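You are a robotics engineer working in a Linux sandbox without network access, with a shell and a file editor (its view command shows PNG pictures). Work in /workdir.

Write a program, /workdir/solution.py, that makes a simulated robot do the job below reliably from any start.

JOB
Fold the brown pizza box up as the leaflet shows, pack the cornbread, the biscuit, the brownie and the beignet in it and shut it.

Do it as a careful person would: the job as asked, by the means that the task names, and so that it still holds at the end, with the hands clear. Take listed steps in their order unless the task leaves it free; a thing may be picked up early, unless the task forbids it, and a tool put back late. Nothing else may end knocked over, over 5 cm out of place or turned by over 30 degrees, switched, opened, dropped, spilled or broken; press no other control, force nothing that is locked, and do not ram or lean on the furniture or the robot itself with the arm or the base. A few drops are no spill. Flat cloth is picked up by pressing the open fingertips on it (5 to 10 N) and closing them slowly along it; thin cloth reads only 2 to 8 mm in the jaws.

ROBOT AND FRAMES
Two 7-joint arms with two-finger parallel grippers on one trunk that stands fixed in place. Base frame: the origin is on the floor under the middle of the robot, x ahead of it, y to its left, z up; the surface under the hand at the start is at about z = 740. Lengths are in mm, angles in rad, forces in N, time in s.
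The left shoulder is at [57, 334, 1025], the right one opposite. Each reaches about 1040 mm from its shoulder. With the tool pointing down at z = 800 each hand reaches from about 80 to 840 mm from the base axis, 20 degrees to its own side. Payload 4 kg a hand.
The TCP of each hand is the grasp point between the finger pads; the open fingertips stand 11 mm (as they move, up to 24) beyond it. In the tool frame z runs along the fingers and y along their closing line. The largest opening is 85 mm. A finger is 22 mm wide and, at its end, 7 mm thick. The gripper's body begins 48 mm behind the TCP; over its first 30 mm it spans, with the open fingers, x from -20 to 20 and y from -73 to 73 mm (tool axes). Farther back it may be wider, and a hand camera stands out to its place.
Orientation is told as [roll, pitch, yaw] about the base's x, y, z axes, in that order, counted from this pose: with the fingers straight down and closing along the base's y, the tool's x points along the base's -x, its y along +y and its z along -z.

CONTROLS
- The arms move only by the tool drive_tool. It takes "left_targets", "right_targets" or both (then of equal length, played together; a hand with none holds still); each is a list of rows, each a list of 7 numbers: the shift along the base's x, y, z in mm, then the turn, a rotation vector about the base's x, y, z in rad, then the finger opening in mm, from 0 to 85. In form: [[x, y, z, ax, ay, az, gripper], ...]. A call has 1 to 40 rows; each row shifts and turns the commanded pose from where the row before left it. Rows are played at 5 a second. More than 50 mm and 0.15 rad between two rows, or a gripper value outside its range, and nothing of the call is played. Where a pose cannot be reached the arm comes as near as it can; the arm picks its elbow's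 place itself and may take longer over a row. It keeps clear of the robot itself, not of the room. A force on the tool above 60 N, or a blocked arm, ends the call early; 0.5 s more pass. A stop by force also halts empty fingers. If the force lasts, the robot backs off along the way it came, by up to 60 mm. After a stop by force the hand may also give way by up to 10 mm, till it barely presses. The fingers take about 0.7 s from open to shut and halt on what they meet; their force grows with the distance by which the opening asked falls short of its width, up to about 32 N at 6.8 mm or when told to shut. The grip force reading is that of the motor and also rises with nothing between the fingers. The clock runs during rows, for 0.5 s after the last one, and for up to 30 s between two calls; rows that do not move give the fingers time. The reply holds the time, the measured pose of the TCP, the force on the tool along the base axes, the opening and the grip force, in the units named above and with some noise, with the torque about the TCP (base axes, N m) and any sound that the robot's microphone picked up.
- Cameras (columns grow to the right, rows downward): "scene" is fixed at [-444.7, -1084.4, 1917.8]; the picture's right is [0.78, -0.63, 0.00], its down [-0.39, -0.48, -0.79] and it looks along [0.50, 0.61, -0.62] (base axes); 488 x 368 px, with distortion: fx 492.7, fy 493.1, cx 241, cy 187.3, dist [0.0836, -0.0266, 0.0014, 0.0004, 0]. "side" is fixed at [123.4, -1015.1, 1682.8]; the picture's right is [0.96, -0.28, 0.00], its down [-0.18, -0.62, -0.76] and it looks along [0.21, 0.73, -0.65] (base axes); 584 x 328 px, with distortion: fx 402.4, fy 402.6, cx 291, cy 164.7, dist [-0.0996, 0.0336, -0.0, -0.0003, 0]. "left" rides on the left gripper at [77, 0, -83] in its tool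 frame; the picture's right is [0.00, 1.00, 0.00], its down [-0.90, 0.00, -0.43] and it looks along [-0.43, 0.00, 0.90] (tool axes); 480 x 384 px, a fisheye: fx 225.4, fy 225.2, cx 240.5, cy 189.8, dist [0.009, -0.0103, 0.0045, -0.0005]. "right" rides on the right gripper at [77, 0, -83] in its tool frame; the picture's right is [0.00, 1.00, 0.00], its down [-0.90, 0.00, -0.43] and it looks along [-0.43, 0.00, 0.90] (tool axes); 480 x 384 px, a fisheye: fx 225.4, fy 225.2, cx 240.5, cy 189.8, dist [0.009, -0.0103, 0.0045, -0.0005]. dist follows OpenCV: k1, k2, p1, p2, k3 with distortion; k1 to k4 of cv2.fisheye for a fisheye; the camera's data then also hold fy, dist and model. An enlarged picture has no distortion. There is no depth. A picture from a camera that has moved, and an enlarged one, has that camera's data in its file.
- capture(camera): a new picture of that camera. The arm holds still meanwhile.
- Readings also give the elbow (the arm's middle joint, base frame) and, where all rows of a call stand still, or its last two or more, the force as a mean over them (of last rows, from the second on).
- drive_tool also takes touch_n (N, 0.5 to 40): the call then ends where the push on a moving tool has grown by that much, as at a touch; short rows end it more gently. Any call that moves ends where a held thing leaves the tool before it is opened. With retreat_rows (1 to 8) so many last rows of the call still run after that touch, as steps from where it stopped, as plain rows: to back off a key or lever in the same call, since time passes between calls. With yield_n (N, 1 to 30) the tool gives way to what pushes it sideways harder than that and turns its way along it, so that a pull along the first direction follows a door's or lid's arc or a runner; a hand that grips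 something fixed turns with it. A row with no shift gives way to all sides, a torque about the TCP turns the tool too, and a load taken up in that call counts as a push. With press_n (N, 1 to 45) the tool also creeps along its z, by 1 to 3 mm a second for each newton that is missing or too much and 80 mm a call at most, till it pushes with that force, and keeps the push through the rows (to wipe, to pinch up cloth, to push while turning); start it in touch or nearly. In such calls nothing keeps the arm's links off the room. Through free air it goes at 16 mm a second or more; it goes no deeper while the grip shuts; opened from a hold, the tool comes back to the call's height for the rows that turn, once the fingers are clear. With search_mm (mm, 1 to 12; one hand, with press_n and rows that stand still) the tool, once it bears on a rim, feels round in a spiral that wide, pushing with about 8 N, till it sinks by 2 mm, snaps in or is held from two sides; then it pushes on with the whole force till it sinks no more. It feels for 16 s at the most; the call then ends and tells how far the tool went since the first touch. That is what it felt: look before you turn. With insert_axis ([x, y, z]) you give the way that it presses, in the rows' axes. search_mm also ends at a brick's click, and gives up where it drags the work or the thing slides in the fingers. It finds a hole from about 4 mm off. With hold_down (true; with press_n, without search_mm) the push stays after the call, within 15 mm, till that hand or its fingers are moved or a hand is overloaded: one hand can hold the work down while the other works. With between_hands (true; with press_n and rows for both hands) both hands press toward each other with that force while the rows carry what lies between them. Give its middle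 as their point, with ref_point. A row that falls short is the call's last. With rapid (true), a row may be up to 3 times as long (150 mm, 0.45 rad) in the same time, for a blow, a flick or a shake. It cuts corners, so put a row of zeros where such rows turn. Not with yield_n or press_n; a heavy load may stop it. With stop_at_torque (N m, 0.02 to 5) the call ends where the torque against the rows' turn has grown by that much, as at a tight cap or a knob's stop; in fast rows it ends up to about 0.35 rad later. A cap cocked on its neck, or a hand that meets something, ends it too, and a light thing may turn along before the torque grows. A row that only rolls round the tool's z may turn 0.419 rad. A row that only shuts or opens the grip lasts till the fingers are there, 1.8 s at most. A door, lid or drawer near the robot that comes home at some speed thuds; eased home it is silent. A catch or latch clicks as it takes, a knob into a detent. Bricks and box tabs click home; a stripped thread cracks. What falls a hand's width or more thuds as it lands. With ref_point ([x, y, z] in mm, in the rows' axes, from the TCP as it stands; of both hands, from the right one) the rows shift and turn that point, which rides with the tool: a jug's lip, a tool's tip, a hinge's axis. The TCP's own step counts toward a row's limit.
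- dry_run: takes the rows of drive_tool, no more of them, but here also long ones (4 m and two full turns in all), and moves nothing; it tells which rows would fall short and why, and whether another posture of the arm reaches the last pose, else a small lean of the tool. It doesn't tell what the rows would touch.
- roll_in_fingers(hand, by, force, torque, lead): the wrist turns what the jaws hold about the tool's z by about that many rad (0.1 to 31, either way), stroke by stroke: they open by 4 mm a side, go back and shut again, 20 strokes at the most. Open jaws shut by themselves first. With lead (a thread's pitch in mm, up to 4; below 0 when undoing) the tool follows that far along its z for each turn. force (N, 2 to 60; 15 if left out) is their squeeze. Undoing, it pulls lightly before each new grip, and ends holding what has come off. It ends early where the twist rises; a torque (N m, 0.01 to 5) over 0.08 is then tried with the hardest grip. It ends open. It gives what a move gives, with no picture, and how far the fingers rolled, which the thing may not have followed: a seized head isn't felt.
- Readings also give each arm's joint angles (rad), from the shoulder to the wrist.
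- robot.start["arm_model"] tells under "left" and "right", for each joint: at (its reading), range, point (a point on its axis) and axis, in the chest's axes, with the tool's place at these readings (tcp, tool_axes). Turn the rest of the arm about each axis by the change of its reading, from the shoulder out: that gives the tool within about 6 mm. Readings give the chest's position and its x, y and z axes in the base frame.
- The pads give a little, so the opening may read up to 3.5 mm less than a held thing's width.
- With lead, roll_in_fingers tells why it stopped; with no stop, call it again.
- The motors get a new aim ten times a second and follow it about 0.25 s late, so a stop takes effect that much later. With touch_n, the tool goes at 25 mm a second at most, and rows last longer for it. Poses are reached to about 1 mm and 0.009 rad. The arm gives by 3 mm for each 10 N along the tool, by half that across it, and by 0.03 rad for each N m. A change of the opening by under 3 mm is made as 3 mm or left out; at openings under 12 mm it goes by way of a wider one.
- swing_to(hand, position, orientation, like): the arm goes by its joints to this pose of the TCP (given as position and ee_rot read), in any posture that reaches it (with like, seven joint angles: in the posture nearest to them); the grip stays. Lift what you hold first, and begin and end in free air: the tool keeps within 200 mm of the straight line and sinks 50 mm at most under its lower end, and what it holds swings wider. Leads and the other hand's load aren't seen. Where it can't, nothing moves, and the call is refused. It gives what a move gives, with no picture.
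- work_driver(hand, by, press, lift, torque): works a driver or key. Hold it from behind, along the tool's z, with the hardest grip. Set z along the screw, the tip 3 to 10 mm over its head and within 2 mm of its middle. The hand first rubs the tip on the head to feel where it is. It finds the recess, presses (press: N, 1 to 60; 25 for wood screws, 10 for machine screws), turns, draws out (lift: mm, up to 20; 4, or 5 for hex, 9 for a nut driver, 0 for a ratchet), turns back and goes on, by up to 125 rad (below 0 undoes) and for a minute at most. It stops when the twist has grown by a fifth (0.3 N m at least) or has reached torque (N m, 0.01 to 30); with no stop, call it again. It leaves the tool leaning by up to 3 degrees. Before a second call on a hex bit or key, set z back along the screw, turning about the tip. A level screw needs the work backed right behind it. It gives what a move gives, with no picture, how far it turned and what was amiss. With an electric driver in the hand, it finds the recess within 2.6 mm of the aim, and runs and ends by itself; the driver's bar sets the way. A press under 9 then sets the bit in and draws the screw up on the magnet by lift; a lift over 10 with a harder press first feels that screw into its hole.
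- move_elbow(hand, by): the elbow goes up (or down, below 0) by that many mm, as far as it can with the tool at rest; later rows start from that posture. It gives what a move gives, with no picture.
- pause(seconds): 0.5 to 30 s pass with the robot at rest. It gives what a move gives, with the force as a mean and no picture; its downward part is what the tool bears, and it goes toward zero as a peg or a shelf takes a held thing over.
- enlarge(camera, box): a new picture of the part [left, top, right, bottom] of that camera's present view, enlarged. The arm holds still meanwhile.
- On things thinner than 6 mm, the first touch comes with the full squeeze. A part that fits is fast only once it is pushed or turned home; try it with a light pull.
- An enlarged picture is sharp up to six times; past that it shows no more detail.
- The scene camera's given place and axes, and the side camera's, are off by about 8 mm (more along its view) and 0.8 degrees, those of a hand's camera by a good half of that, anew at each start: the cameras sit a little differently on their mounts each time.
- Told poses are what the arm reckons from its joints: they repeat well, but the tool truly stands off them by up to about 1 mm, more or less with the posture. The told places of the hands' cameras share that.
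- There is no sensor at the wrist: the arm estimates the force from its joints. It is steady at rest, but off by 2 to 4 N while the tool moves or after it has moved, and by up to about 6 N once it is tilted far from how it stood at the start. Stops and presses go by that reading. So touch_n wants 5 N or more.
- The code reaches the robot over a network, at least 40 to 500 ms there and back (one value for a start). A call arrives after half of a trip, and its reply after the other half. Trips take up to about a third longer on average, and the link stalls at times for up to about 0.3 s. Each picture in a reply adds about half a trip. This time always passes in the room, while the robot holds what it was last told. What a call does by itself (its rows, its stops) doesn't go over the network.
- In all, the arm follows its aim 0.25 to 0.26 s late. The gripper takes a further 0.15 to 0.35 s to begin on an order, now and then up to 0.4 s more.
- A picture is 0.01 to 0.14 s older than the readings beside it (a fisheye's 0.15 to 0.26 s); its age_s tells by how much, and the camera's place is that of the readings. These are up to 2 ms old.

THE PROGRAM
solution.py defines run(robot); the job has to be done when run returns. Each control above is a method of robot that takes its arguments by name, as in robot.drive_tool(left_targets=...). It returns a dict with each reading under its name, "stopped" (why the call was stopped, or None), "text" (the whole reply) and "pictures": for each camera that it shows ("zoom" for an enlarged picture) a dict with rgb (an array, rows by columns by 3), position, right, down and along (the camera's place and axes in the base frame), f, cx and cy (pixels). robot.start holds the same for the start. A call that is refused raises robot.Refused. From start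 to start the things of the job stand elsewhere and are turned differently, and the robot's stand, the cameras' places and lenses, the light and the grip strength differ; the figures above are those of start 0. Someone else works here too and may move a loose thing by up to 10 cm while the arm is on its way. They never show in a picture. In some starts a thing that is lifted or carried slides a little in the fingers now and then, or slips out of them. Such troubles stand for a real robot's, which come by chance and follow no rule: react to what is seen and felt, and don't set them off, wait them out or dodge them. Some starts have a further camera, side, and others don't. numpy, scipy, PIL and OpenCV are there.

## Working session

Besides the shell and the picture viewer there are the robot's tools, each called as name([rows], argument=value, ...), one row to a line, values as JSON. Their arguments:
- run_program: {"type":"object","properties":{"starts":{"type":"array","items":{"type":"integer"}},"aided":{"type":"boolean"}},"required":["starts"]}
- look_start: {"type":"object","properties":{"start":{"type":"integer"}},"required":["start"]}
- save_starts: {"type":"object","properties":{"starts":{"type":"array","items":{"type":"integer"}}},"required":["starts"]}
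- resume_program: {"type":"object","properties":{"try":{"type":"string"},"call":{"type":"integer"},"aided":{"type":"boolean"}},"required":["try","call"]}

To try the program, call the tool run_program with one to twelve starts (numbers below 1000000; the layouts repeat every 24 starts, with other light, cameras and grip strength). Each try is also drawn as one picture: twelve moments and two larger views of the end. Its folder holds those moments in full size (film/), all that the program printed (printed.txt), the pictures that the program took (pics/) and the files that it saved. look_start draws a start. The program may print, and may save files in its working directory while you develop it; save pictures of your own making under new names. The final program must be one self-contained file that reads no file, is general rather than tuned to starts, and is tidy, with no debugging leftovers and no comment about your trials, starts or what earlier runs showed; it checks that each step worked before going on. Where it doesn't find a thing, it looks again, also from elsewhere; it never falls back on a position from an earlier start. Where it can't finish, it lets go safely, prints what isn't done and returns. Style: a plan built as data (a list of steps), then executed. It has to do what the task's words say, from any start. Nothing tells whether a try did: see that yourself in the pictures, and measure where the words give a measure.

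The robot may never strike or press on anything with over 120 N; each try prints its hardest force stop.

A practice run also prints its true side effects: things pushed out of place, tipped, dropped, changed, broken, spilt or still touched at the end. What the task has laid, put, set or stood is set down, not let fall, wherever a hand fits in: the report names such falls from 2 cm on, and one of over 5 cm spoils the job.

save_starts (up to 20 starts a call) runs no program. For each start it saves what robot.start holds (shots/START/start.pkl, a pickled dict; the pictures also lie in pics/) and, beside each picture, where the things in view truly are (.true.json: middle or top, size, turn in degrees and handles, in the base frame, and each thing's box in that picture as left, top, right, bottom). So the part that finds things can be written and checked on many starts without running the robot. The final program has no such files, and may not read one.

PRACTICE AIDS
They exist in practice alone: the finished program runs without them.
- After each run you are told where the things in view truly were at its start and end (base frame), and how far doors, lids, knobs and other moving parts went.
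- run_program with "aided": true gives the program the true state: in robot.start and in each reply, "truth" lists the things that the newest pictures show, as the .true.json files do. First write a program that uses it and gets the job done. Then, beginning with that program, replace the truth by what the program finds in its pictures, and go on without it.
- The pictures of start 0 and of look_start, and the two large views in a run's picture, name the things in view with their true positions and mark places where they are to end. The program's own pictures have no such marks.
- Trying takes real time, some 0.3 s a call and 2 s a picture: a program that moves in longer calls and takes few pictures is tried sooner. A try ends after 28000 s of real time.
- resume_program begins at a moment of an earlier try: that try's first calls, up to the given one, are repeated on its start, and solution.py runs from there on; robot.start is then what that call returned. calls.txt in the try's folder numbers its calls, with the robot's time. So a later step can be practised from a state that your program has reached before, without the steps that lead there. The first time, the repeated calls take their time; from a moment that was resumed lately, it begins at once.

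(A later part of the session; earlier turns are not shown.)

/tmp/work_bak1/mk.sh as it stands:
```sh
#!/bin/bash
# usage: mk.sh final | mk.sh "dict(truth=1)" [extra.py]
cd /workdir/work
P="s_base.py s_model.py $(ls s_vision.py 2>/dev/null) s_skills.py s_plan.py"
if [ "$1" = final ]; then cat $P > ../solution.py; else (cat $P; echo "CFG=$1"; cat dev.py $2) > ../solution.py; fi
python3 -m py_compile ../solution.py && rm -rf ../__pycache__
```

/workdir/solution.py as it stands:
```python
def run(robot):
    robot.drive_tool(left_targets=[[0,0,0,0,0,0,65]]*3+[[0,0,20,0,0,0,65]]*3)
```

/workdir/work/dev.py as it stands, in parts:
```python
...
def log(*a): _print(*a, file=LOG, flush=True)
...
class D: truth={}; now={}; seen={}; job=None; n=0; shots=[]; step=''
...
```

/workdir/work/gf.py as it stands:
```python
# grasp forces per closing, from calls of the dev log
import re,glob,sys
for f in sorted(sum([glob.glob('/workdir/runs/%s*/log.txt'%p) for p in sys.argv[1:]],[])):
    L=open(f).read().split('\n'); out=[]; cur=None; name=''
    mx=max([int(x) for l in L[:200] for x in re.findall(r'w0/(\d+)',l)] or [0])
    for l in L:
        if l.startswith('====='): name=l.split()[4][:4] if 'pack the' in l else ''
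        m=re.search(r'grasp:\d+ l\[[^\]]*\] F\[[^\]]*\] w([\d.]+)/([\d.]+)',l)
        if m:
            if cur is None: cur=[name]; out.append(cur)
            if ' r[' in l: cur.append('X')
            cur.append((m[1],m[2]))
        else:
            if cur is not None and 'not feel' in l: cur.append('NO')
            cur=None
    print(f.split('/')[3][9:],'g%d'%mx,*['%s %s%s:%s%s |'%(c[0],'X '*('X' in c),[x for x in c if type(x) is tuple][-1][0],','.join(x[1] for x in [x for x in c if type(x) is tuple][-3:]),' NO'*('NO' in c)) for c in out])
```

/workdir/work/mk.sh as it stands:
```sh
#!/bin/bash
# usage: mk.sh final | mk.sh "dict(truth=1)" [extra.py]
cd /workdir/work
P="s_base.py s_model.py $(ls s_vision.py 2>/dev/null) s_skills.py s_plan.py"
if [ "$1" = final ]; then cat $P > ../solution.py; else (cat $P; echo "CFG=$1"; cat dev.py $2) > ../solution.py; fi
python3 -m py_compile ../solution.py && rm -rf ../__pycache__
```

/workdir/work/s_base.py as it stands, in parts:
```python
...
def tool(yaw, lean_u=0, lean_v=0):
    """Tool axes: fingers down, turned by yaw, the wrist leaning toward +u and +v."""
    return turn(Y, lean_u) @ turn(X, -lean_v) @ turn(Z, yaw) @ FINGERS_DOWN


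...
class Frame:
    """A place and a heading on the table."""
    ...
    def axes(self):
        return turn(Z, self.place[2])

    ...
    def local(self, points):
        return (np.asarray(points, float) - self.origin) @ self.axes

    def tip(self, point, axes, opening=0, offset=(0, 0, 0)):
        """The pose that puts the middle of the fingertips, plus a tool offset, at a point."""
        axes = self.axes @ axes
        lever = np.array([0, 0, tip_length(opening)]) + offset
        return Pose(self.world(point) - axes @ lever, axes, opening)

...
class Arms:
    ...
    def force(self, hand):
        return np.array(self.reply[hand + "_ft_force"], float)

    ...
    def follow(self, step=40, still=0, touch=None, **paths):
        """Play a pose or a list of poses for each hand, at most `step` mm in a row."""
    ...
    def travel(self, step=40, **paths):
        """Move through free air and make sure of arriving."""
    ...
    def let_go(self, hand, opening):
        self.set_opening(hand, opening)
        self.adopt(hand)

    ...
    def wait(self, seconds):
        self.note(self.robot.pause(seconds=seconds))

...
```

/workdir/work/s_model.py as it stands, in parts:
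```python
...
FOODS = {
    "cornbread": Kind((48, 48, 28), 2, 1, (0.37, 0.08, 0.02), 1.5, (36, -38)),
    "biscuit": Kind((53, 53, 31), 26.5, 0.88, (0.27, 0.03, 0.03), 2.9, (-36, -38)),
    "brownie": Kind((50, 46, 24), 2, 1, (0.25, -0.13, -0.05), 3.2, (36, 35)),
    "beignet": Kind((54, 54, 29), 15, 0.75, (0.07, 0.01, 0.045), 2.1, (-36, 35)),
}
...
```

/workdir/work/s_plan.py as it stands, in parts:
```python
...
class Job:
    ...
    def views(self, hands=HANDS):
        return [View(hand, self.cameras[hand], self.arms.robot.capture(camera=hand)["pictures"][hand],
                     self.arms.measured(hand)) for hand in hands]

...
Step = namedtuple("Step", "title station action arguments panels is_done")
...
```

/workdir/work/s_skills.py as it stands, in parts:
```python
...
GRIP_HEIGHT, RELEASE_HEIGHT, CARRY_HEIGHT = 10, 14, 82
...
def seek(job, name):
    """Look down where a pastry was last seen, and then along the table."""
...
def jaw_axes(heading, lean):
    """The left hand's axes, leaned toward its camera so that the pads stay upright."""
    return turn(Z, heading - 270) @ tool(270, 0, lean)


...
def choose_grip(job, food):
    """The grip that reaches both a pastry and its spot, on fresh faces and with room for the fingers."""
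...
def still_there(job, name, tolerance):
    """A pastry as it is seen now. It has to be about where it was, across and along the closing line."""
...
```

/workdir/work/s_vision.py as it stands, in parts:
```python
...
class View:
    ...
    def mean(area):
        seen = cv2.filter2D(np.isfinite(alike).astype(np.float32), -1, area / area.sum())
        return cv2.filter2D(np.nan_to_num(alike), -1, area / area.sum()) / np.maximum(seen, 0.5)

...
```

```bash
cd /workdir/work; ls -t x*.py ev.py; cat xk.py; echo ------; cat xj.py; echo -----; cat ev.py; python3 gf.py 051 052 | cut -c1-260; ls ../runs/051_start74 | grep -v look
```

```text
xk.py
ev.py
xj.py
xi.py
xbase.py
xh.py
xg.py
xa.py
x2.py
x1.py

def grasp(arms, o):
    r=arms.robot.r; y=arms.aim['left'].axes[:,1]; w=o+FOODS[D.step[9:]].squeeze
    def row(o,dy=0,dz=0,a=0): return [*(y*dy+Z*dz).tolist(),0,0,float(np.radians(a)),float(o)]
    def go(rows,**k): return r.drive_tool(left_targets=rows,**k)
    L=dict(corn=[.8,1.1,1.4,1.7,2],bisc=[1.8,2.2,2.6,3],brow=[2,2.5,3,3.5],beig=[.8,1.1,1.4,1.7,2,2.3])[D.step[9:13]]
    n=0; txt=[]; out={}
    for sq in L:
        Q=[]
        for i in range(8):
            dy,a=[(1.2,0),(0,2.5),(-1.2,0),(0,-2.5)][i%4]
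            go([row(w+12)]*2+[row(w+12,dy,0,a)])
            q=go([row(w-sq)]*11); Q.append((bool(q['stopped']),q['left_gripper_width']-w+sq,q['left_grasp_force']))
            n+=Q[-1][0]
            if n>=2: break
        out[sq]=Q; ok=[q for q in Q if not q[0]]
        txt.append('%.1f:'%sq+''.join('x' if q[0] else '.' for q in Q)+(' F%.1f-%.1f l%.1f'%(min(q[2] for q in ok),max(q[2] for q in ok),np.mean([q[1] for q in ok])) if ok else ''))
        if n>=2: break
    log('XX',D.step[9:13],*txt); pickle.dump(out,open('ev_%s.pkl'%D.step[9:13],'wb'))
    go([row(o+12,0)]*3); go([row(o+12,0,20)]*5); arms.wait(.5); arms.aim['left']=arms.measured('left')
    raise Skip
class Skip(Exception): pass
def xpack(job,name,attempt=0):
    box=job.box; real=box.state.copy()
    food=seek(job,name); food.kind=FOODS[name]=food.kind._replace(spot=tuple(box.local(food.origin)[:2]))
    arms=job.arms
    def over(height,opening,dy=0): return Frame(*food.place[:2]).tip((0,dy,height),jaw_axes(grip.heading,grip.lean),grip.width)._replace(opening=opening)
    grip = choose_grip(job, food)
    arms.travel(left=over(135, grip.width + 12))
    food = job.foods[name] = still_there(job, name, 12)
    grip = choose_grip(job, food)
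    arms.travel(25, left=over(100, grip.width + 12))
    arms.travel(25, left=over(food.rest + food.kind.size[2] + 10, grip.width + 12))
    still_there(job, name, (16, 6))
    arms.follow(2, touch=6, left=over(food.rest + GRIP_HEIGHT, grip.width + 12))
    still_there(job, name, (18, 10))
    opening = grasp(arms, grip.width - food.kind.squeeze)
    for dy in (0,-150,0):
        arms.travel(20,left=over(82,opening,dy))
        if not in_hand(job,name): raise Trouble('not in hand')
    arms.follow(4,left=over(food.rest+14,opening)); arms.let_go('left',grip.width+6); arms.travel(20,left=over(82,grip.width+6)); in_hand(job,name)
    arms.travel(20,left=over(130,grip.width+6))
def park(job,attempt=0): job.arms.travel(right=Frame().tip((400,-480,270),tool(180)))
PLAN=[PLAN[0],Step('park',None,park,(),(),lambda j:True)]+[Step('pack the '+n,None,xpack,[n],(),lambda j:True) for n in FOODS]
def watch(job,unsure=()): pass

_xp=xpack
def xp2(job,name,attempt=0):
    try: _xp(job,name)
    except Skip: pass
PLAN=PLAN[:2]+[Step('pack the '+n,None,xp2,[n],(),lambda j:True) for n in FOODS]
------

def grasp(arms, o):
    r=arms.robot.r; y=arms.aim['left'].axes[:,1]; w=o+FOODS[D.step[9:]].squeeze
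    def row(o,dy=0,dz=0,a=0): return [*(y*dy+Z*dz).tolist(),0,0,float(np.radians(a)),float(o)]
    def go(rows,**k): return r.drive_tool(left_targets=rows,**k)
    N=11
    V={'centred':(0,0,lambda:[go([row(o)]*N)]),
       'shift':(2.5,0,lambda:[go([row(o)]*N)]),
       'turn':(0,5,lambda:[go([row(o)]*N)]),
       'two':(2.5,5,lambda:[go([row(o+3.3)]*4),go([row(o)]*N)]),
       'first':(2.5,5,lambda:[go([row(o+3.3)]*N)]),
       'twoc':(0,0,lambda:[go([row(o+3.3)]*4),go([row(o)]*N)]),
       'more':(0,0,lambda:[go([row(o-1.5)]*N)]),
       'ramp':(0,0,lambda:[go([row(o+k) for k in (9,6,3)]+[row(o)]*N)]),
       'moving':(0,0,lambda:[go([row(o,0,.5*(-1)**k) for k in range(12)])]),
       }
    out={k:[] for k in V}; s=1; t=1
    for i in range(7):
        for k,(dy,a,f) in V.items():
            if dy: s=-s
            if a: t=-t
            go([row(w+12)]*2+[row(w+12,dy*s,0,a*t)])
            Q=f(); q=Q[-1]
            out[k].append((any(bool(q['stopped']) for q in Q),[(q['stopped'] or '')[:18] for q in Q],round(q['left_gripper_width']-o,1),q['left_grasp_force']))
    pickle.dump(out,open('ev_%s.pkl'%D.step[9:13],'wb'))
    go([row(o+12,0)]*3); go([row(o+12,0,20)]*5); arms.wait(.5); arms.aim['left']=arms.measured('left')
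    raise Skip
class Skip(Exception): pass
def xpack(job,name,attempt=0):
    box=job.box; real=box.state.copy()
    food=seek(job,name); food.kind=FOODS[name]=food.kind._replace(spot=tuple(box.local(food.origin)[:2]))
    arms=job.arms
    def over(height,opening,dy=0): return Frame(*food.place[:2]).tip((0,dy,height),jaw_axes(grip.heading,grip.lean),grip.width)._replace(opening=opening)
    grip = choose_grip(job, food)
    arms.travel(left=over(135, grip.width + 12))
    food = job.foods[name] = still_there(job, name, 12)
    grip = choose_grip(job, food)
    arms.travel(25, left=over(100, grip.width + 12))
    arms.travel(25, left=over(food.rest + food.kind.size[2] + 10, grip.width + 12))
    still_there(job, name, (16, 6))
    arms.follow(2, touch=6, left=over(food.rest + GRIP_HEIGHT, grip.width + 12))
    still_there(job, name, (18, 10))
    opening = grasp(arms, grip.width - food.kind.squeeze)
    for dy in (0,-150,0):
        arms.travel(20,left=over(82,opening,dy))
        if not in_hand(job,name): raise Trouble('not in hand')
    arms.follow(4,left=over(food.rest+14,opening)); arms.let_go('left',grip.width+6); arms.travel(20,left=over(82,grip.width+6)); in_hand(job,name)
    arms.travel(20,left=over(130,grip.width+6))
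def park(job,attempt=0): job.arms.travel(right=Frame().tip((400,-480,270),tool(180)))
PLAN=[PLAN[0],Step('park',None,park,(),(),lambda j:True)]+[Step('pack the '+n,None,xpack,[n],(),lambda j:True) for n in FOODS if n!='biscuit']
def watch(job,unsure=()): pass

_xp=xpack
def xp2(job,name,attempt=0):
    try: _xp(job,name)
    except Skip: pass
PLAN=PLAN[:2]+[Step('pack the '+n,None,xp2,[n],(),lambda j:True) for n in FOODS if n!='biscuit']
-----
import glob,pickle,sys,collections
T=collections.defaultdict(lambda:[0,0])
for f in sorted(glob.glob('/workdir/runs/%s*/ev_*.pkl'%sys.argv[1])):
    d=pickle.load(open(f,'rb'))
    print(f.split('/')[3][4:],f[-8:-4],*[k+':'+''.join('x' if e[0] else '.' for e in v) for k,v in d.items()],'F%.1f'%(sum(e[3] for e in list(d.values())[0])/len(list(d.values())[0])))
    for k,v in d.items(): T[k][0]+=sum(e[0] for e in v); T[k][1]+=len(v)
print(dict(T))
print(collections.Counter((k,tuple(e[1])) for f in glob.glob('/workdir/runs/%s*/ev_*.pkl'%sys.argv[1]) for k,v in pickle.load(open(f,'rb')).items() for e in v if e[0]))
74 g29 corn 47:1,2,2 | bisc 52:4,4,4 | brow 42:2,2,2 | beig 53:3,3,3 |
75 g30
76 g35 corn 47:2,2,3 | bisc X 50:0,0,0 NO | bisc 50:0,0,0 NO | bisc 49:0,0,0 NO | bisc X 50:0,0,0 NO | bisc 50:0,0,0 NO |
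77 g19 corn X 48:1,1,1 NO | corn 47:3,3,4 | bisc 51:2,1,1 | brow 48:1,2,1 | beig 53:2,1,2 | beig 52:3,3,3 |
78 g20 corn 47:2,2,2 | bisc 51:2,2,1 | brow 43:2,1,1 |
79 g20 corn X 48:2,2,1 | bisc 52:6,5,6 | brow X 44:1,2,1 | beig 53:3,2,3 |
80 g37 corn 47:2,3,3 | bisc 51:3,3,3 | brow 43:2,1,1 | beig 53:2,2,2 |
81 g17 corn X 47:2,1,1 | bisc X 51:2,2,2 | brow 44:1,2,0 | beig X 53:2,2,3 |
82 g24 corn X 46:0,0,0 NO | corn 47:2,1,2 | bisc 51:3,3,2 | brow 43:1,1,1 | beig 53:2,3,2 |
83 g18 corn X 47:2,2,2 | bisc 52:2,2,2 | brow 43:1,1,1 | beig X 53:2,2,2 |
84 g22 corn 47:2,1,2 | bisc X 51:4,4,4 | brow 46:2,1,2 | beig X 53:3,3,3 |
85 g26 corn 47:2,2,2 | bisc 52:4,4,4 | brow X 43:1,1,1 | beig 53:2,2,2 |
calls.txt
film
film.png
log.txt
pics
printed.txt
solution.py
```

```bash
cd /workdir/work; cat > xl.py <<'EOF'

def xpack(job,name,attempt=0):
    box=job.box; arms=job.arms
    food=seek(job,name); food.kind=FOODS[name]=food.kind._replace(spot=tuple(box.local(food.origin)[:2]))
    def over(height,opening,dy=0):
        p=Frame(*food.place[:2]).tip((0,0,height),jaw_axes(grip.heading,grip.lean),grip.width)._replace(opening=opening)
        return p._replace(position=p.position+p.axes[:,1]*dy)
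    grip = choose_grip(job, food); w=grip.width
    arms.travel(left=over(135, w + 12))
    food = job.foods[name] = still_there(job, name, 12)
    grip = choose_grip(job, food); w=grip.width
    top=food.rest+food.kind.size[2]; low=food.rest+GRIP_HEIGHT; o=w-food.kind.squeeze
    def T(): t=D.now.get(name); return np.array([*t['centre'],t['tilt']]) if t else np.zeros(4)
    def F(n=4):
        f=[]
        for _ in range(n): arms.wait(.5); f.append(arms.reply['left_grasp_force'])
        return np.mean(f)
    for k,(centre,dy) in enumerate([(0,0),(1,0),(0,1.5),(1,0),(0,-1.5)]):
        arms.travel(25, left=over(top + 10, w + 12)); job.views(['left'])
        t0=T(); ev=0
        if centre:
            arms.follow(4,left=over(low,w+12)); arms.follow(still=6,left=over(low,w+.8)); ev=bool(arms.reply['stopped'])
            arms.follow(still=2,left=over(low,w+6))
            arms.follow(8,left=over(top+6,w+6))
        arms.follow(still=4,left=over(top+6,o,dy)); f0=arms.force('left'); Z_=[]
        for h in (top,top-2,top-4,top-7,top-11,low):
            arms.follow(2,left=over(h,o,dy)); Z_.append('%.0f/%.0f'%((arms.force('left')-f0)[2],arms.reply['left_grasp_force']))
        f=F(); t1=T(); ww=arms.reply['left_gripper_width']
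        arms.travel(20,left=over(82,o,dy)); arms.travel(20,left=over(82,o,40)); arms.travel(20,left=over(82,o,0)); t2=T(); f2=F(2)
        arms.follow(6,left=over(low+3,o)); arms.let_go('left',w+6); arms.travel(20,left=over(top+10,w+6))
        log('XX',name[:4],'c%d dy%.1f'%(centre,dy),*Z_,'F%.1f,%.1f w%.1f'%(f,f2,ww-o),'moved',t1-t0,'lift %.0f of %.0f tilt %.0f'%(t2[2]-t1[2],82-low,t2[3]))
    arms.travel(20,left=over(130,w+6))
def park(job,attempt=0): job.arms.travel(right=Frame().tip((400,-480,270),tool(180)))
PLAN=[PLAN[0],Step('park',None,park,(),(),lambda j:True)]+[Step('pack the '+n,None,xpack,[n],(),lambda j:True) for n in FOODS]
def watch(job,unsure=()): pass
EOF
./mk.sh "dict()" xl.py; cat smoke.py | head -40; python3 smoke.py 2>&1 | tail -5
```

```text
# runs solution.py against a kinematic mock with stubbed vision: catches python errors only
import pickle,os,sys,numpy as np
from scipy.spatial.transform import Rotation as R
os.makedirs('/tmp/smoke',exist_ok=True); os.chdir('/tmp/smoke')
G={'__name__':'sol'}; exec(compile(open('/workdir/solution.py').read(),'solution.py','exec'),G)
class Robot:
    class Refused(Exception): pass
    def __init__(s):
        s.start=pickle.load(open('/workdir/shots/9/start.pkl','rb')); s.r={k:v for k,v in s.start.items() if k!='pictures'}; s.n=0
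    def drive_tool(s,**kw):
        s.n+=1
        for h in('left','right'):
            rows=kw.get(h+'_targets',[]); assert len(rows)<=40
            for row in rows:
                assert np.linalg.norm(row[:3])<=50 and np.linalg.norm(row[3:6])<=.15 and 0<=row[6]<=85,row
                s.r[h+'_position']=np.add(s.r[h+'_position'],row[:3]); s.r[h+'_ee_rot']=(R.from_rotvec(row[3:6])*R.from_euler('xyz',s.r[h+'_ee_rot'])).as_euler('xyz'); s.r[h+'_gripper_width']=row[6]; s.r[h+'_grasp_force']=3
            s.r[h+'_ft_force']=[0,0,max(0,770-s.r[h+'_position'][2])*2+20*(s.r[h+'_gripper_width']==36)]
        s.r['time']+=1; return dict(s.r,stopped=None,text='heard: click, click')
    def pause(s,seconds): return dict(s.r,stopped=None,text='')
    def capture(s,camera): return dict(pictures=s.start['pictures'],text='')
def spot(view,name,box,edge):
    k=G['FOODS'][name]; i=list(G['FOODS']).index(name); inbox=view.hand=='left' and G['_last'][0]
    f=G['Food'](name,*(box.world((*k.spot,0))[:2] if inbox else (400+85*(i//2),180-85*(i%2)))); f.rest=3.0 if inbox else 10.0; return f
G["View"].at=lambda s,i,p:np.ones(1); G['_last']=[False]; _w=G['watch']; _s=G['seek']
def w(job,*a,**k): G['_last'][0]=True; return _w(job,*a,**k)
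def sk(job,*a,**k): G['_last'][0]=False; return _s(job,*a,**k)
G.update(find_blank=lambda v:G['Box'](463,-234,-25),calibrate=lambda *a:None,map_table=lambda *a:(300,59),track_box=lambda *a,**k:None,spot_food=spot,watch=w,seek=sk)
r=Robot(); G['run'](r); print(r.n,'calls')
The box is folded, packed and shut.
331 calls
```

run_program(starts=[76,80,73,81], aided=true)

```text
start 76: the program ran to its end; ended at 650 s after 496 calls; force stops 0; side effects: brownie broken; picture: runs/053_start76/film.png
truly, at the start (base frame, mm): brown pizza box middle [319.0, -231.0, 741.0], turned 179.0 degrees; cornbread middle [354.0, 118.0, 764.0], turned 80.0 degrees; brown pizza box inside top [319.0, -233.0, 743.0], turned 179.0 degrees; biscuit middle [375.0, 200.0, 765.0], turned 76.0 degrees; brownie middle [272.0, 139.0, 762.0], turned 73.0 degrees; beignet middle [293.0, 221.0, 764.0], turned 83.0 degrees; box leaflet middle [539.0, 185.0, 873.0], turned -90.0 degrees; brown pizza box left front ear middle [435.0, -116.0, 741.0], turned to -0.0 degrees (shut 90.0, open 0.0); brown pizza box left side middle [433.0, -233.0, 741.0], turned to -0.0 degrees (shut 90.0, open 0.0); brown pizza box front wall middle [321.0, -112.0, 741.0], turned to -0.0 degrees (shut 90.0, open 0.0); brown pizza box wall top middle [322.0, -81.0, 741.0], turned to -0.0 degrees (shut 90.0, open 0.0); brown pizza box inner wall middle [322.0, -51.0, 741.0], turned to -0.0 degrees (shut 90.0, open 0.0); brown pizza box left back ear middle [431.0, -351.0, 741.0], turned to 0.0 degrees (shut 90.0, open 0.0); blue serving board middle [324.0, 170.0, 745.0], turned 76.0 degrees; door lever middle [672.0, 612.0, 1021.0], turned to -0.0 degrees (shut 0.0, open 40.0); brown pizza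 box back wall middle [317.0, -351.0, 741.0], turned to -0.0 degrees (shut 90.0, open 0.0)
truly, at the end (base frame, mm): brown pizza box middle [319.0, -231.0, 741.0], turned 179.0 degrees; cornbread middle [357.0, 118.0, 763.0], turned 80.0 degrees; brown pizza box inside top [319.0, -233.0, 743.0], turned 179.0 degrees; biscuit middle [376.0, 197.0, 765.0], turned 76.0 degrees; brownie middle [269.0, 138.0, 760.0], turned 74.0 degrees; beignet middle [292.0, 220.0, 764.0], turned 83.0 degrees; blue serving board middle [325.0, 168.0, 745.0], turned 76.0 degrees; box leaflet middle [539.0, 185.0, 873.0], turned -90.0 degrees; brown pizza box left lid wing middle [418.0, -470.0, 741.0], turned to 0.0 degrees (shut 90.0, open 0.0); brown pizza box lid middle [315.0, -465.0, 741.0], turned to 0.0 degrees (shut 90.0, open 0.0); brown pizza box inner wall middle [322.0, -51.0, 741.0], turned to -0.0 degrees (shut 90.0, open 0.0); brown pizza box lid flap middle [313.0, -574.0, 741.0], turned to 0.0 degrees (shut 90.0, open 0.0); brown pizza box left back ear middle [431.0, -351.0, 741.0], turned to 0.0 degrees (shut 90.0, open 0.0); brown pizza box back wall middle [317.0, -351.0, 741.0], turned to -0.0 degrees (shut 90.0, open 0.0); brown pizza box wall top middle [322.0, -81.0, 741.0], turned to -0.0 degrees (shut 90.0, open 0.0); brown pizza box right lid wing middle [211.0, -466.0, 741.0], turned to 0.0 degrees (shut 90.0, open 0.0)
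truly, parts that move: brown pizza box left front ear turns from 90 (shut) to 0 (open) degrees: -0 at the start, -0 to -0 on the way, -0 at the end; brown pizza box left side turns from 90 (shut) to 0 (open) degrees: -0 at the start, -0 to -0 on the way, -0 at the end; brown pizza box front wall turns from 90 (shut) to 0 (open) degrees: -0 at the start, -0 to -0 on the way, -0 at the end; brown pizza box wall top turns from 90 (shut) to 0 (open) degrees: -0 at the start, -0 to -0 on the way, -0 at the end; brown pizza box inner wall turns from 90 (shut) to 0 (open) degrees: -0 at the start, -0 to -0 on the way, -0 at the end; brown pizza box left back ear turns from 90 (shut) to 0 (open) degrees: 0 at the start, 0 to 0 on the way, 0 at the end; door lever turns from 0 (shut) to 40 (open) degrees: -0 at the start, -0 to -0 on the way, -0 at the end; brown pizza box back wall turns from 90 (shut) to 0 (open) degrees: -0 at the start, -0 to -0 on the way, -0 at the end
The box is folded, packed and shut.

start 80: the program ran to its end; ended at 641 s after 495 calls; force stops 0; side effects: cornbread broken; brownie broken; picture: runs/053_start80/film.png
truly, at the start (base frame, mm): brown pizza box middle [495.0, -123.0, 741.0], turned 170.0 degrees; cornbread middle [338.0, 275.0, 764.0], turned -94.0 degrees; brown pizza box inside top [494.0, -125.0, 743.0], turned 170.0 degrees; biscuit middle [326.0, 191.0, 765.0], turned -98.0 degrees; brownie middle [422.0, 263.0, 762.0], turned -101.0 degrees; beignet middle [410.0, 179.0, 764.0], turned -91.0 degrees; box leaflet middle [589.0, 335.0, 873.0], turned -90.0 degrees; brown pizza box back wall middle [475.0, -241.0, 741.0], turned to -0.0 degrees (shut 90.0, open 0.0); brown pizza box left side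 middle [607.0, -142.0, 741.0], turned to -0.0 degrees (shut 90.0, open 0.0); brown pizza box left back ear middle [588.0, -258.0, 741.0], turned to 0.0 degrees (shut 90.0, open 0.0); brown pizza box right side middle [382.0, -104.0, 741.0], turned to -0.0 degrees (shut 90.0, open 0.0); brown pizza box front wall middle [514.0, -5.0, 741.0], turned to -0.0 degrees (shut 90.0, open 0.0); brown pizza box right back ear middle [363.0, -220.0, 741.0], turned to 0.0 degrees (shut 90.0, open 0.0); brown pizza box left front ear middle [626.0, -26.0, 741.0], turned to -0.0 degrees (shut 90.0, open 0.0); brown pizza box wall top middle [519.0, 25.0, 741.0], turned to -0.0 degrees (shut 90.0, open 0.0); brown pizza box lid middle [456.0, -353.0, 741.0], turned to 0.0 degrees (shut 90.0, open 0.0)
truly, at the end (base frame, mm): brown pizza box middle [495.0, -123.0, 741.0], turned 170.0 degrees; cornbread middle [340.0, 276.0, 761.0], turned -93.0 degrees; brown pizza box inside top [494.0, -125.0, 743.0], turned 170.0 degrees; biscuit middle [328.0, 193.0, 765.0], turned -92.0 degrees; brownie middle [419.0, 264.0, 759.0], turned -103.0 degrees; beignet middle [411.0, 180.0, 764.0], turned -92.0 degrees; blue serving board middle [376.0, 227.0, 745.0], turned -98.0 degrees; brown pizza box right front ear middle [402.0, 12.0, 741.0], turned to -0.0 degrees (shut 90.0, open 0.0); brown pizza box inner wall middle [524.0, 55.0, 741.0], turned to -0.0 degrees (shut 90.0, open 0.0); brown pizza box wall top middle [519.0, 25.0, 741.0], turned to -0.0 degrees (shut 90.0, open 0.0); box leaflet middle [589.0, 335.0, 873.0], turned -90.0 degrees; brown pizza box front wall middle [514.0, -5.0, 741.0], turned to -0.0 degrees (shut 90.0, open 0.0); brown pizza box lid flap middle [438.0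, -461.0, 741.0], turned to 0.0 degrees (shut 90.0, open 0.0); brown pizza box right side middle [382.0, -104.0, 741.0], turned to -0.0 degrees (shut 90.0, open 0.0); brown pizza box lid middle [456.0, -353.0, 741.0], turned to 0.0 degrees (shut 90.0, open 0.0); brown pizza box right lid wing middle [353.0, -339.0, 741.0], turned to 0.0 degrees (shut 90.0, open 0.0)
truly, parts that move: brown pizza box back wall turns from 90 (shut) to 0 (open) degrees: -0 at the start, -0 to -0 on the way, -0 at the end; brown pizza box left side turns from 90 (shut) to 0 (open) degrees: -0 at the start, -0 to -0 on the way, -0 at the end; brown pizza box left back ear turns from 90 (shut) to 0 (open) degrees: 0 at the start, 0 to 0 on the way, 0 at the end; brown pizza box right side turns from 90 (shut) to 0 (open) degrees: -0 at the start, -0 to -0 on the way, -0 at the end; brown pizza box front wall turns from 90 (shut) to 0 (open) degrees: -0 at the start, -0 to -0 on the way, -0 at the end; brown pizza box right back ear turns from 90 (shut) to 0 (open) degrees: 0 at the start, 0 to 0 on the way, 0 at the end; brown pizza box left front ear turns from 90 (shut) to 0 (open) degrees: -0 at the start, -0 to -0 on the way, -0 at the end; brown pizza box wall top turns from 90 (shut) to 0 (open) degrees: -0 at the start, -0 to -0 on the way, -0 at the end
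The box is folded, packed and shut.

start 73: the program ran to its end; ended at 725 s after 492 calls; force stops 0; side effects: cornbread broken; brownie broken; picture: runs/053_start73/film.png
truly, at the start (base frame, mm): brown pizza box middle [494.0, -295.0, 741.0], turned 151.0 degrees; cornbread middle [327.0, 97.0, 764.0], turned -77.0 degrees; brown pizza box inside top [493.0, -296.0, 743.0], turned 151.0 degrees; biscuit middle [340.0, 13.0, 765.0], turned -81.0 degrees; brownie middle [411.0, 110.0, 762.0], turned -84.0 degrees; beignet middle [424.0, 26.0, 764.0], turned -74.0 degrees; box leaflet middle [591.0, 148.0, 873.0], turned -91.0 degrees; blue serving board middle [376.0, 61.0, 745.0], turned -81.0 degrees; brown pizza box back wall middle [436.0, -399.0, 741.0], turned to -0.0 degrees (shut 90.0, open 0.0); brown pizza box right side middle [394.0, -239.0, 741.0], turned to -0.0 degrees (shut 90.0, open 0.0); brown pizza box right back ear middle [337.0, -342.0, 741.0], turned to 0.0 degrees (shut 90.0, open 0.0); brown pizza box left side middle [593.0, -350.0, 741.0], turned to -0.0 degrees (shut 90.0, open 0.0); brown pizza box left back ear middle [536.0, -453.0, 741.0], turned to 0.0 degrees (shut 90.0, open 0.0); brown pizza box front wall middle [551.0, -190.0, 741.0], turned to -0.0 degrees (shut 90.0, open 0.0); brown pizza box right front ear middle [451.0, -136.0, 741.0], turned to -0.0 degrees (shut 90.0, open 0.0); brown pizza box lid middle [381.0, -499.0, 741.0], turned to 0.0 degrees (shut 90.0, open 0.0)
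truly, at the end (base frame, mm): brown pizza box middle [494.0, -295.0, 741.0], turned 151.0 degrees; cornbread middle [321.0, 96.0, 762.0], turned -77.0 degrees; brown pizza box inside top [493.0, -296.0, 743.0], turned 151.0 degrees; biscuit middle [339.0, 13.0, 765.0], turned -85.0 degrees; brownie middle [409.0, 110.0, 759.0], turned -83.0 degrees; beignet middle [424.0, 27.0, 764.0], turned -73.0 degrees; blue serving board middle [377.0, 60.0, 745.0], turned -81.0 degrees; box leaflet middle [591.0, 148.0, 873.0], turned -91.0 degrees; brown pizza box right front ear middle [451.0, -136.0, 741.0], turned to -0.0 degrees (shut 90.0, open 0.0); brown pizza box inner wall middle [581.0, -136.0, 741.0], turned to -0.0 degrees (shut 90.0, open 0.0); brown pizza box wall top middle [566.0, -163.0, 741.0], turned to -0.0 degrees (shut 90.0, open 0.0); brown pizza box front wall middle [551.0, -190.0, 741.0], turned to -0.0 degrees (shut 90.0, open 0.0); brown pizza box lid middle [381.0, -499.0, 741.0], turned to 0.0 degrees (shut 90.0, open 0.0); brown pizza box right side middle [394.0, -239.0, 741.0], turned to -0.0 degrees (shut 90.0, open 0.0); brown pizza box back wall middle [436.0, -399.0, 741.0], turned to -0.0 degrees (shut 90.0, open 0.0); brown pizza box left lid wing middle [470.0, -552.0, 741.0], turned to 0.0 degrees (shut 90.0, open 0.0)
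truly, parts that move: brown pizza box back wall turns from 90 (shut) to 0 (open) degrees: -0 at the start, -0 to -0 on the way, -0 at the end; brown pizza box right side turns from 90 (shut) to 0 (open) degrees: -0 at the start, -0 to -0 on the way, -0 at the end; brown pizza box right back ear turns from 90 (shut) to 0 (open) degrees: 0 at the start, 0 to 0 on the way, 0 at the end; brown pizza box left side turns from 90 (shut) to 0 (open) degrees: -0 at the start, -0 to -0 on the way, -0 at the end; brown pizza box left back ear turns from 90 (shut) to 0 (open) degrees: 0 at the start, 0 to 0 on the way, 0 at the end; brown pizza box front wall turns from 90 (shut) to 0 (open) degrees: -0 at the start, -0 to -0 on the way, -0 at the end; brown pizza box right front ear turns from 90 (shut) to 0 (open) degrees: -0 at the start, -0 to -0 on the way, -0 at the end; brown pizza box lid turns from 90 (shut) to 0 (open) degrees: 0 at the start, 0 to 0 on the way, 0 at the end
The box is folded, packed and shut.

start 81: the program ran to its end; ended at 740 s after 499 calls; force stops 0; side effects: brownie broken; cornbread was let fall 4 cm into its place; picture: runs/053_start81/film.png
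truly, at the start (base frame, mm): brown pizza box middle [463.0, -234.0, 741.0], turned 155.0 degrees; cornbread middle [398.0, 188.0, 764.0], turned -89.0 degrees; brown pizza box inside top [462.0, -235.0, 743.0], turned 155.0 degrees; biscuit middle [394.0, 104.0, 765.0], turned -93.0 degrees; brownie middle [483.0, 184.0, 762.0], turned -96.0 degrees; beignet middle [479.0, 99.0, 764.0], turned -86.0 degrees; box leaflet middle [639.0, 285.0, 873.0], turned -90.0 degrees; blue serving board middle [438.0, 144.0, 745.0], turned -93.0 degrees; brown pizza box left side middle [566.0, -283.0, 741.0], turned to -0.0 degrees (shut 90.0, open 0.0); brown pizza box front wall middle [514.0, -126.0, 741.0], turned to -0.0 degrees (shut 90.0, open 0.0); brown pizza box left front ear middle [616.0, -176.0, 741.0], turned to -0.0 degrees (shut 90.0, open 0.0); brown pizza box wall top middle [527.0, -98.0, 741.0], turned to -0.0 degrees (shut 90.0, open 0.0); brown pizza box right side middle [360.0, -185.0, 741.0], turned to -0.0 degrees (shut 90.0, open 0.0); brown pizza box back wall middle [412.0, -342.0, 741.0], turned to -0.0 degrees (shut 90.0, open 0.0); brown pizza box inner wall middle [540.0, -71.0, 741.0], turned to -0.0 degrees (shut 90.0, open 0.0); brown pizza box left back ear middle [516.0, -389.0, 741.0], turned to 0.0 degrees (shut 90.0, open 0.0)
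truly, at the end (base frame, mm): brown pizza box middle [463.0, -234.0, 741.0], turned 155.0 degrees; cornbread middle [398.0, 191.0, 763.0], turned -89.0 degrees; brown pizza box inside top [462.0, -235.0, 743.0], turned 155.0 degrees; biscuit middle [411.0, 134.0, 765.0], turned -101.0 degrees; brownie middle [479.0, 184.0, 760.0], turned -95.0 degrees; beignet middle [480.0, 99.0, 764.0], turned -85.0 degrees; blue serving board middle [441.0, 143.0, 745.0], turned -93.0 degrees; brown pizza box inner wall middle [540.0, -71.0, 741.0], turned to -0.0 degrees (shut 90.0, open 0.0); brown pizza box right front ear middle [410.0, -79.0, 741.0], turned to -0.0 degrees (shut 90.0, open 0.0); box leaflet middle [639.0, 285.0, 873.0], turned -90.0 degrees; brown pizza box wall top middle [527.0, -98.0, 741.0], turned to -0.0 degrees (shut 90.0, open 0.0); brown pizza box front wall middle [514.0, -126.0, 741.0], turned to -0.0 degrees (shut 90.0, open 0.0); brown pizza box lid middle [363.0, -445.0, 741.0], turned to -0.0 degrees (shut 90.0, open 0.0); brown pizza box left lid wing middle [456.0, -492.0, 741.0], turned to 0.0 degrees (shut 90.0, open 0.0); brown pizza box lid flap middle [317.0, -544.0, 741.0], turned to 0.0 degrees (shut 90.0, open 0.0); brown pizza box back wall middle [412.0, -342.0, 741.0], turned to -0.0 degrees (shut 90.0, open 0.0)
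truly, parts that move: brown pizza box left side turns from 90 (shut) to 0 (open) degrees: -0 at the start, -0 to -0 on the way, -0 at the end; brown pizza box front wall turns from 90 (shut) to 0 (open) degrees: -0 at the start, -0 to -0 on the way, -0 at the end; brown pizza box left front ear turns from 90 (shut) to 0 (open) degrees: -0 at the start, -0 to -0 on the way, -0 at the end; brown pizza box wall top turns from 90 (shut) to 0 (open) degrees: -0 at the start, -0 to -0 on the way, -0 at the end; brown pizza box right side turns from 90 (shut) to 0 (open) degrees: -0 at the start, -0 to -0 on the way, -0 at the end; brown pizza box back wall turns from 90 (shut) to 0 (open) degrees: -0 at the start, -0 to -0 on the way, -0 at the end; brown pizza box inner wall turns from 90 (shut) to 0 (open) degrees: -0 at the start, -0 to -0 on the way, -0 at the end; brown pizza box left back ear turns from 90 (shut) to 0 (open) degrees: 0 at the start, 0 to 0 on the way, 0 at the end
The box is folded, packed and shut.
```

```bash
cd /workdir/runs; for s in 76 80 73 81; do echo == $s; grep -h '^XX' 053_start$s/log.txt | cut -c4- | sed 's/  */ /g; s/moved //' ; done
```

```text
== 76
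corn c0 dy0.0 -0/0 2/1 6/1 8/2 17/6 1/4 F3.1,3.0 w0.4 [0. 0. 0. 0.] lift 62 of 62 tilt 1
corn c1 dy0.0 1/0 3/1 7/1 11/3 19/6 27/11 F9.7,0.1 w1.5 [ 1. -1. -2. 0.] lift 1 of 62 tilt 0
corn c0 dy1.5 -0/0 2/0 3/0 8/2 14/4 27/11 F11.9,0.0 w2.3 [ 2. -1. -2. 0.] lift 2 of 62 tilt 0
corn c1 dy0.0 4/0 4/0 5/0 8/1 13/3 27/8 F7.5,0.1 w2.3 [ 3. -2. -1. 0.] lift 1 of 62 tilt 0
corn c0 dy-1.5 -0/0 -1/0 2/0 5/1 10/3 23/9 F9.1,0.1 w2.3 [ 0. 0. -1. 0.] lift 1 of 62 tilt 0
bisc c0 dy0.0 1/0 -2/0 -3/0 -1/0 1/1 4/5 F4.9,4.5 w1.2 [ 1. -1. 0. 0.] lift 61 of 62 tilt 0
bisc c1 dy0.0 3/0 3/0 2/0 3/0 6/1 8/5 F4.4,4.3 w1.2 [ 0. -1. 0. 0.] lift 61 of 62 tilt 0
bisc c0 dy1.5 1/0 1/0 0/0 1/0 4/1 8/5 F4.8,4.7 w1.2 [ 1. -2. 0. 0.] lift 61 of 62 tilt 0
bisc c1 dy0.0 5/0 3/0 1/0 4/0 6/1 9/4 F4.7,4.3 w1.2 [ 0. -1. 0. 0.] lift 61 of 62 tilt 1
bisc c0 dy-1.5 0/0 2/0 0/0 3/0 2/1 7/5 F4.7,4.1 w1.2 [-2. 0. 0. 0.] lift 61 of 62 tilt 0
brow c0 dy0.0 0/0 2/1 5/1 8/1 11/2 13/2 F2.1,0.1 w0.8 [ 0. -1. -5. 0.] lift 3 of 62 tilt 0
brow c1 dy0.0 1/0 2/0 3/0 3/0 7/0 12/2 F2.6,0.1 w0.8 [ 1. 0. -3. 0.] lift 3 of 62 tilt 0
brow c0 dy1.5 -1/0 0/0 2/0 2/0 5/1 10/2 F2.1,0.1 w0.8 [ 0. 0. -3. 0.] lift 3 of 62 tilt 0
brow c1 dy0.0 0/0 1/0 2/0 3/0 7/1 11/2 F2.5,0.1 w0.8 [-4. 1. -3. 0.] lift 3 of 62 tilt 0
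brow c0 dy-1.5 2/0 2/0 0/0 4/0 7/1 11/2 F2.5,0.1 w1.2 [ 0. 0. -3. 0.] lift 3 of 62 tilt 0
beig c0 dy0.0 1/0 0/0 1/0 2/0 0/0 2/2 F2.2,2.0 w0.9 [0. 0. 1. 0.] lift 62 of 62 tilt 0
beig c1 dy0.0 -0/0 2/0 2/0 1/0 1/0 0/2 F2.6,2.3 w0.9 [0. 1. 1. 0.] lift 63 of 62 tilt 0
beig c0 dy1.5 2/0 3/0 3/0 3/0 2/0 4/0 F3.0,3.5 w0.9 [ 0. -4. 1. 1.] lift 62 of 62 tilt 1
beig c1 dy0.0 2/0 2/0 0/0 2/0 3/0 6/2 F1.8,0.1 w1.3 [-1. 0. 0. 0.] lift 0 of 62 tilt 0
beig c0 dy-1.5 0/0 0/0 -0/0 1/0 -1/0 4/2 F1.8,0.1 w1.3 [-1. 2. 0. 0.] lift 0 of 62 tilt 0
== 80
corn c0 dy0.0 1/0 2/1 6/2 13/3 18/4 29/9 F10.5,0.1 w2.0 [ 2. -1. -4. 0.] lift 1 of 62 tilt 0
corn c1 dy0.0 -1/0 -0/0 -1/0 2/0 11/3 26/10 F9.8,0.1 w2.0 [ 2. 0. -1. 0.] lift 1 of 62 tilt 0
corn c0 dy1.5 -2/0 -2/0 -1/0 2/0 11/3 28/10 F10.9,0.0 w2.0 [ 1. 0. -1. 0.] lift 1 of 62 tilt 0
corn c1 dy0.0 -0/0 1/0 -2/0 2/0 9/2 24/11 F5.6,2.8 w0.1 [-1. 0. 0. 0.] lift 61 of 62 tilt 1
corn c0 dy-1.5 1/0 1/0 2/0 4/0 9/2 26/10 F10.3,0.0 w1.6 [ 0. 0. -1. 0.] lift 1 of 62 tilt 0
bisc c0 dy0.0 -1/0 -1/0 -1/0 -1/0 0/0 3/5 F4.1,3.5 w1.0 [0. 0. 0. 0.] lift 61 of 62 tilt 0
bisc c1 dy0.0 0/0 0/0 0/0 1/0 0/0 0/5 F3.4,3.6 w1.0 [0. 1. 1. 0.] lift 62 of 62 tilt 0
bisc c0 dy1.5 1/0 1/0 -0/0 -1/0 -1/0 3/2 F1.4,1.7 w1.0 [2. 0. 0. 0.] lift 63 of 62 tilt 0
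bisc c1 dy0.0 4/0 4/0 3/0 3/0 4/0 6/3 F3.0,2.7 w0.6 [0. 0. 0. 0.] lift 62 of 62 tilt 0
bisc c0 dy-1.5 -1/0 -0/0 -0/0 1/0 -0/0 1/2 F1.4,1.2 w1.0 [-2. 0. 0. 0.] lift 62 of 62 tilt 0
brow c0 dy0.0 -0/0 2/0 2/0 4/1 9/1 12/3 F2.7,0.1 w0.5 [ 0. -1. -5. 0.] lift 3 of 62 tilt 0
brow c1 dy0.0 1/0 -0/0 1/0 2/1 7/0 11/2 F1.6,0.1 w0.5 [ 2. -1. -3. 0.] lift 2 of 62 tilt 0
brow c0 dy1.5 1/0 1/0 0/0 2/0 6/1 11/2 F2.2,0.2 w0.9 [ 1. -1. -2. 0.] lift 2 of 62 tilt 0
brow c1 dy0.0 0/0 1/0 1/0 3/0 6/1 11/2 F1.8,0.1 w0.9 [-1. 0. -2. 0.] lift 2 of 62 tilt 0
brow c0 dy-1.5 0/0 0/0 1/0 4/0 8/2 13/2 F2.1,0.1 w0.9 [ 0. 0. -2. 0.] lift 2 of 62 tilt 0
beig c0 dy0.0 -2/0 -1/0 -1/0 -1/0 -2/0 3/2 F2.4,1.5 w0.6 [1. 0. 0. 0.] lift 61 of 62 tilt 0
beig c1 dy0.0 0/0 0/0 -0/0 -0/0 0/0 2/2 F1.9,1.6 w1.0 [0. 0. 0. 0.] lift 62 of 62 tilt 0
beig c0 dy1.5 -1/0 -1/0 -2/0 -2/0 -0/0 4/2 F2.2,0.1 w1.4 [1. 0. 0. 0.] lift 0 of 62 tilt 0
beig c1 dy0.0 2/0 0/0 -0/0 -1/0 -1/0 5/4 F3.5,1.5 w1.0 [0. 0. 0. 0.] lift 60 of 62 tilt 0
beig c0 dy-1.5 2/0 3/0 3/0 1/0 2/0 6/3 F3.2,1.2 w1.4 [0. 0. 0. 0.] lift 61 of 62 tilt 0
== 73
corn c0 dy0.0 1/0 3/1 5/0 11/3 -1/4 4/3 F2.6,2.2 w0.7 [-1. -1. 0. 0.] lift 61 of 62 tilt 0
corn c1 dy0.0 -1/0 3/1 6/1 10/2 1/3 3/2 F1.9,1.8 w0.7 [0. 0. 0. 0.] lift 62 of 62 tilt 1
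corn c0 dy1.5 3/0 3/0 6/1 11/3 16/5 25/9 F10.0,0.1 w1.9 [ 2. -1. -3. 0.] lift 1 of 62 tilt 0
corn c1 dy0.0 -0/0 0/0 1/0 4/0 10/3 24/7 F7.0,3.0 w1.9 [ 1. -1. -1. 0.] lift 52 of 62 tilt 0
corn c0 dy-1.5 -1/0 -3/0 -2/0 3/1 8/3 24/7 F7.3,0.0 w-0.9 [ 0. -1. -1. 0.] lift 1 of 62 tilt 0
bisc c0 dy0.0 0/0 -1/0 0/0 2/0 2/1 3/6 F5.6,5.5 w1.1 [-1. 1. 0. 0.] lift 62 of 62 tilt 0
bisc c1 dy0.0 0/0 0/0 1/0 1/0 3/2 5/5 F4.3,3.7 w1.1 [0. 0. 0. 0.] lift 62 of 62 tilt 0
bisc c0 dy1.5 -2/0 -0/0 0/0 -0/0 0/0 0/0 F0.1,0.1 w-0.1 [0. 0. 0. 0.] lift 0 of 62 tilt 0
bisc c1 dy0.0 1/0 2/0 0/0 -1/0 1/0 1/0 F0.1,0.0 w-0.1 [ 1. -1. 0. 0.] lift 0 of 62 tilt 0
bisc c0 dy-1.5 -1/0 0/0 1/0 0/0 2/0 -0/0 F0.1,0.1 w-0.1 [0. 0. 0. 0.] lift 0 of 62 tilt 0
brow c0 dy0.0 1/0 2/0 4/0 8/1 9/1 10/2 F1.4,0.1 w0.0 [ 0. -1. -5. 0.] lift 2 of 62 tilt 0
brow c1 dy0.0 0/0 -0/0 -0/0 2/0 7/0 12/2 F1.6,0.1 w0.4 [ 2. 0. -2. 0.] lift 2 of 62 tilt 0
brow c0 dy1.5 1/0 2/0 -0/0 1/0 7/2 12/2 F2.7,0.0 w0.8 [ 0. 0. -1. 2.] lift 1 of 62 tilt 0
brow c1 dy0.0 1/0 2/0 0/0 3/0 6/1 11/3 F2.0,0.1 w0.4 [ 2. 0. -2. 0.] lift 2 of 62 tilt 0
brow c0 dy-1.5 -1/0 0/0 -0/0 1/0 4/1 9/2 F1.9,0.1 w0.8 [ 1. 0. -2. 0.] lift 2 of 62 tilt 0
beig c0 dy0.0 2/0 0/0 2/0 4/0 3/0 6/2 F1.2,1.4 w0.9 [-1. -1. 0. 0.] lift 61 of 62 tilt 0
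beig c1 dy0.0 3/0 2/0 1/0 3/0 2/0 5/2 F2.3,2.1 w0.5 [0. 0. 0. 0.] lift 61 of 62 tilt 0
beig c0 dy1.5 -2/0 0/0 -1/0 -0/0 0/0 2/2 F2.1,1.6 w0.9 [2. 1. 0. 0.] lift 61 of 62 tilt 1
beig c1 dy0.0 -0/0 2/0 3/0 1/0 -1/0 3/2 F2.6,2.5 w0.5 [0. 0. 0. 0.] lift 62 of 62 tilt 1
beig c0 dy-1.5 -2/0 -0/0 -2/0 -0/0 -1/0 2/2 F1.7,1.5 w0.9 [-2. 0. 0. 0.] lift 62 of 62 tilt 1
== 81
corn c0 dy0.0 -0/0 2/0 5/1 9/3 16/4 2/2 F1.5,1.6 w0.6 [0. 0. 0. 0.] lift 62 of 62 tilt 0
corn c1 dy0.0 1/0 4/1 7/1 11/1 17/4 30/10 F9.9,0.1 w4.6 [ 2. 0. -2. 0.] lift 2 of 62 tilt 0
corn c0 dy1.5 -1/0 1/0 5/1 10/3 14/5 27/15 F15.0,0.1 w4.6 [ 4. 0. -2. 0.] lift 1 of 62 tilt 0
corn c1 dy0.0 2/0 2/0 6/1 10/2 16/4 30/9 F9.2,0.1 w3.5 [ 5. -1. -1. 0.] lift 1 of 62 tilt 0
corn c0 dy-1.5 -1/0 -1/0 0/1 4/2 12/4 22/11 F13.7,0.1 w5.6 [ 4. 0. -1. 0.] lift 1 of 62 tilt 0
bisc c0 dy0.0 -0/0 1/0 4/0 6/2 10/3 -1/0 F0.1,0.1 w-0.1 [-11. 15. 0. 0.] lift 0 of 62 tilt 0
bisc c1 dy0.0 1/0 1/0 1/0 2/0 2/0 1/0 F0.1,0.1 w-0.1 [0. 0. 0. 0.] lift 0 of 62 tilt 0
bisc c0 dy1.5 1/0 -0/0 -0/0 1/0 1/0 0/0 F0.1,0.1 w-0.1 [0. 0. 0. 0.] lift 0 of 62 tilt 0
bisc c1 dy0.0 2/0 2/0 2/0 2/0 2/0 1/0 F0.1,0.1 w-0.1 [0. 0. 0. 0.] lift 0 of 62 tilt 0
bisc c0 dy-1.5 0/0 0/0 0/0 0/0 0/0 -0/0 F0.0,0.1 w-0.1 [0. 0. 0. 0.] lift 0 of 62 tilt 0
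brow c0 dy0.0 1/0 2/0 4/0 7/1 10/4 12/4 F4.0,0.0 w0.3 [ 0. -1. -4. 0.] lift 2 of 62 tilt 0
brow c1 dy0.0 2/0 2/0 3/0 5/0 9/4 13/4 F3.0,0.2 w-1.2 [ 2. -1. -2. 0.] lift 2 of 62 tilt 0
brow c0 dy1.5 1/0 1/0 1/0 3/1 7/1 12/3 F2.2,0.0 w1.7 [ 0. 0. -2. 0.] lift 2 of 62 tilt 0
brow c1 dy0.0 2/0 1/0 2/0 4/0 8/1 12/2 F2.2,0.1 w1.7 [ 3. 0. -2. 0.] lift 2 of 62 tilt 0
brow c0 dy-1.5 0/0 1/0 2/0 5/0 8/0 12/1 F2.4,0.1 w1.3 [ 0. 0. -2. 0.] lift 2 of 62 tilt 0
beig c0 dy0.0 0/0 -1/0 -1/0 -1/0 -1/0 -2/6 F2.1,1.8 w1.3 [-1. 0. 0. 0.] lift 63 of 62 tilt 0
beig c1 dy0.0 2/0 1/0 2/0 2/0 3/0 5/2 F2.2,1.8 w1.3 [0. 0. 0. 0.] lift 62 of 62 tilt 0
beig c0 dy1.5 0/0 -0/0 -0/0 0/0 -0/0 3/2 F1.6,1.5 w0.9 [2. 0. 0. 0.] lift 61 of 62 tilt 0
beig c1 dy0.0 1/0 1/0 1/0 1/0 2/0 1/2 F2.0,2.5 w0.9 [0. 1. 1. 0.] lift 61 of 62 tilt 0
beig c0 dy-1.5 1/0 2/0 1/0 0/0 0/0 3/2 F1.8,1.7 w0.9 [0. 0. 0. 0.] lift 62 of 62 tilt 0
```

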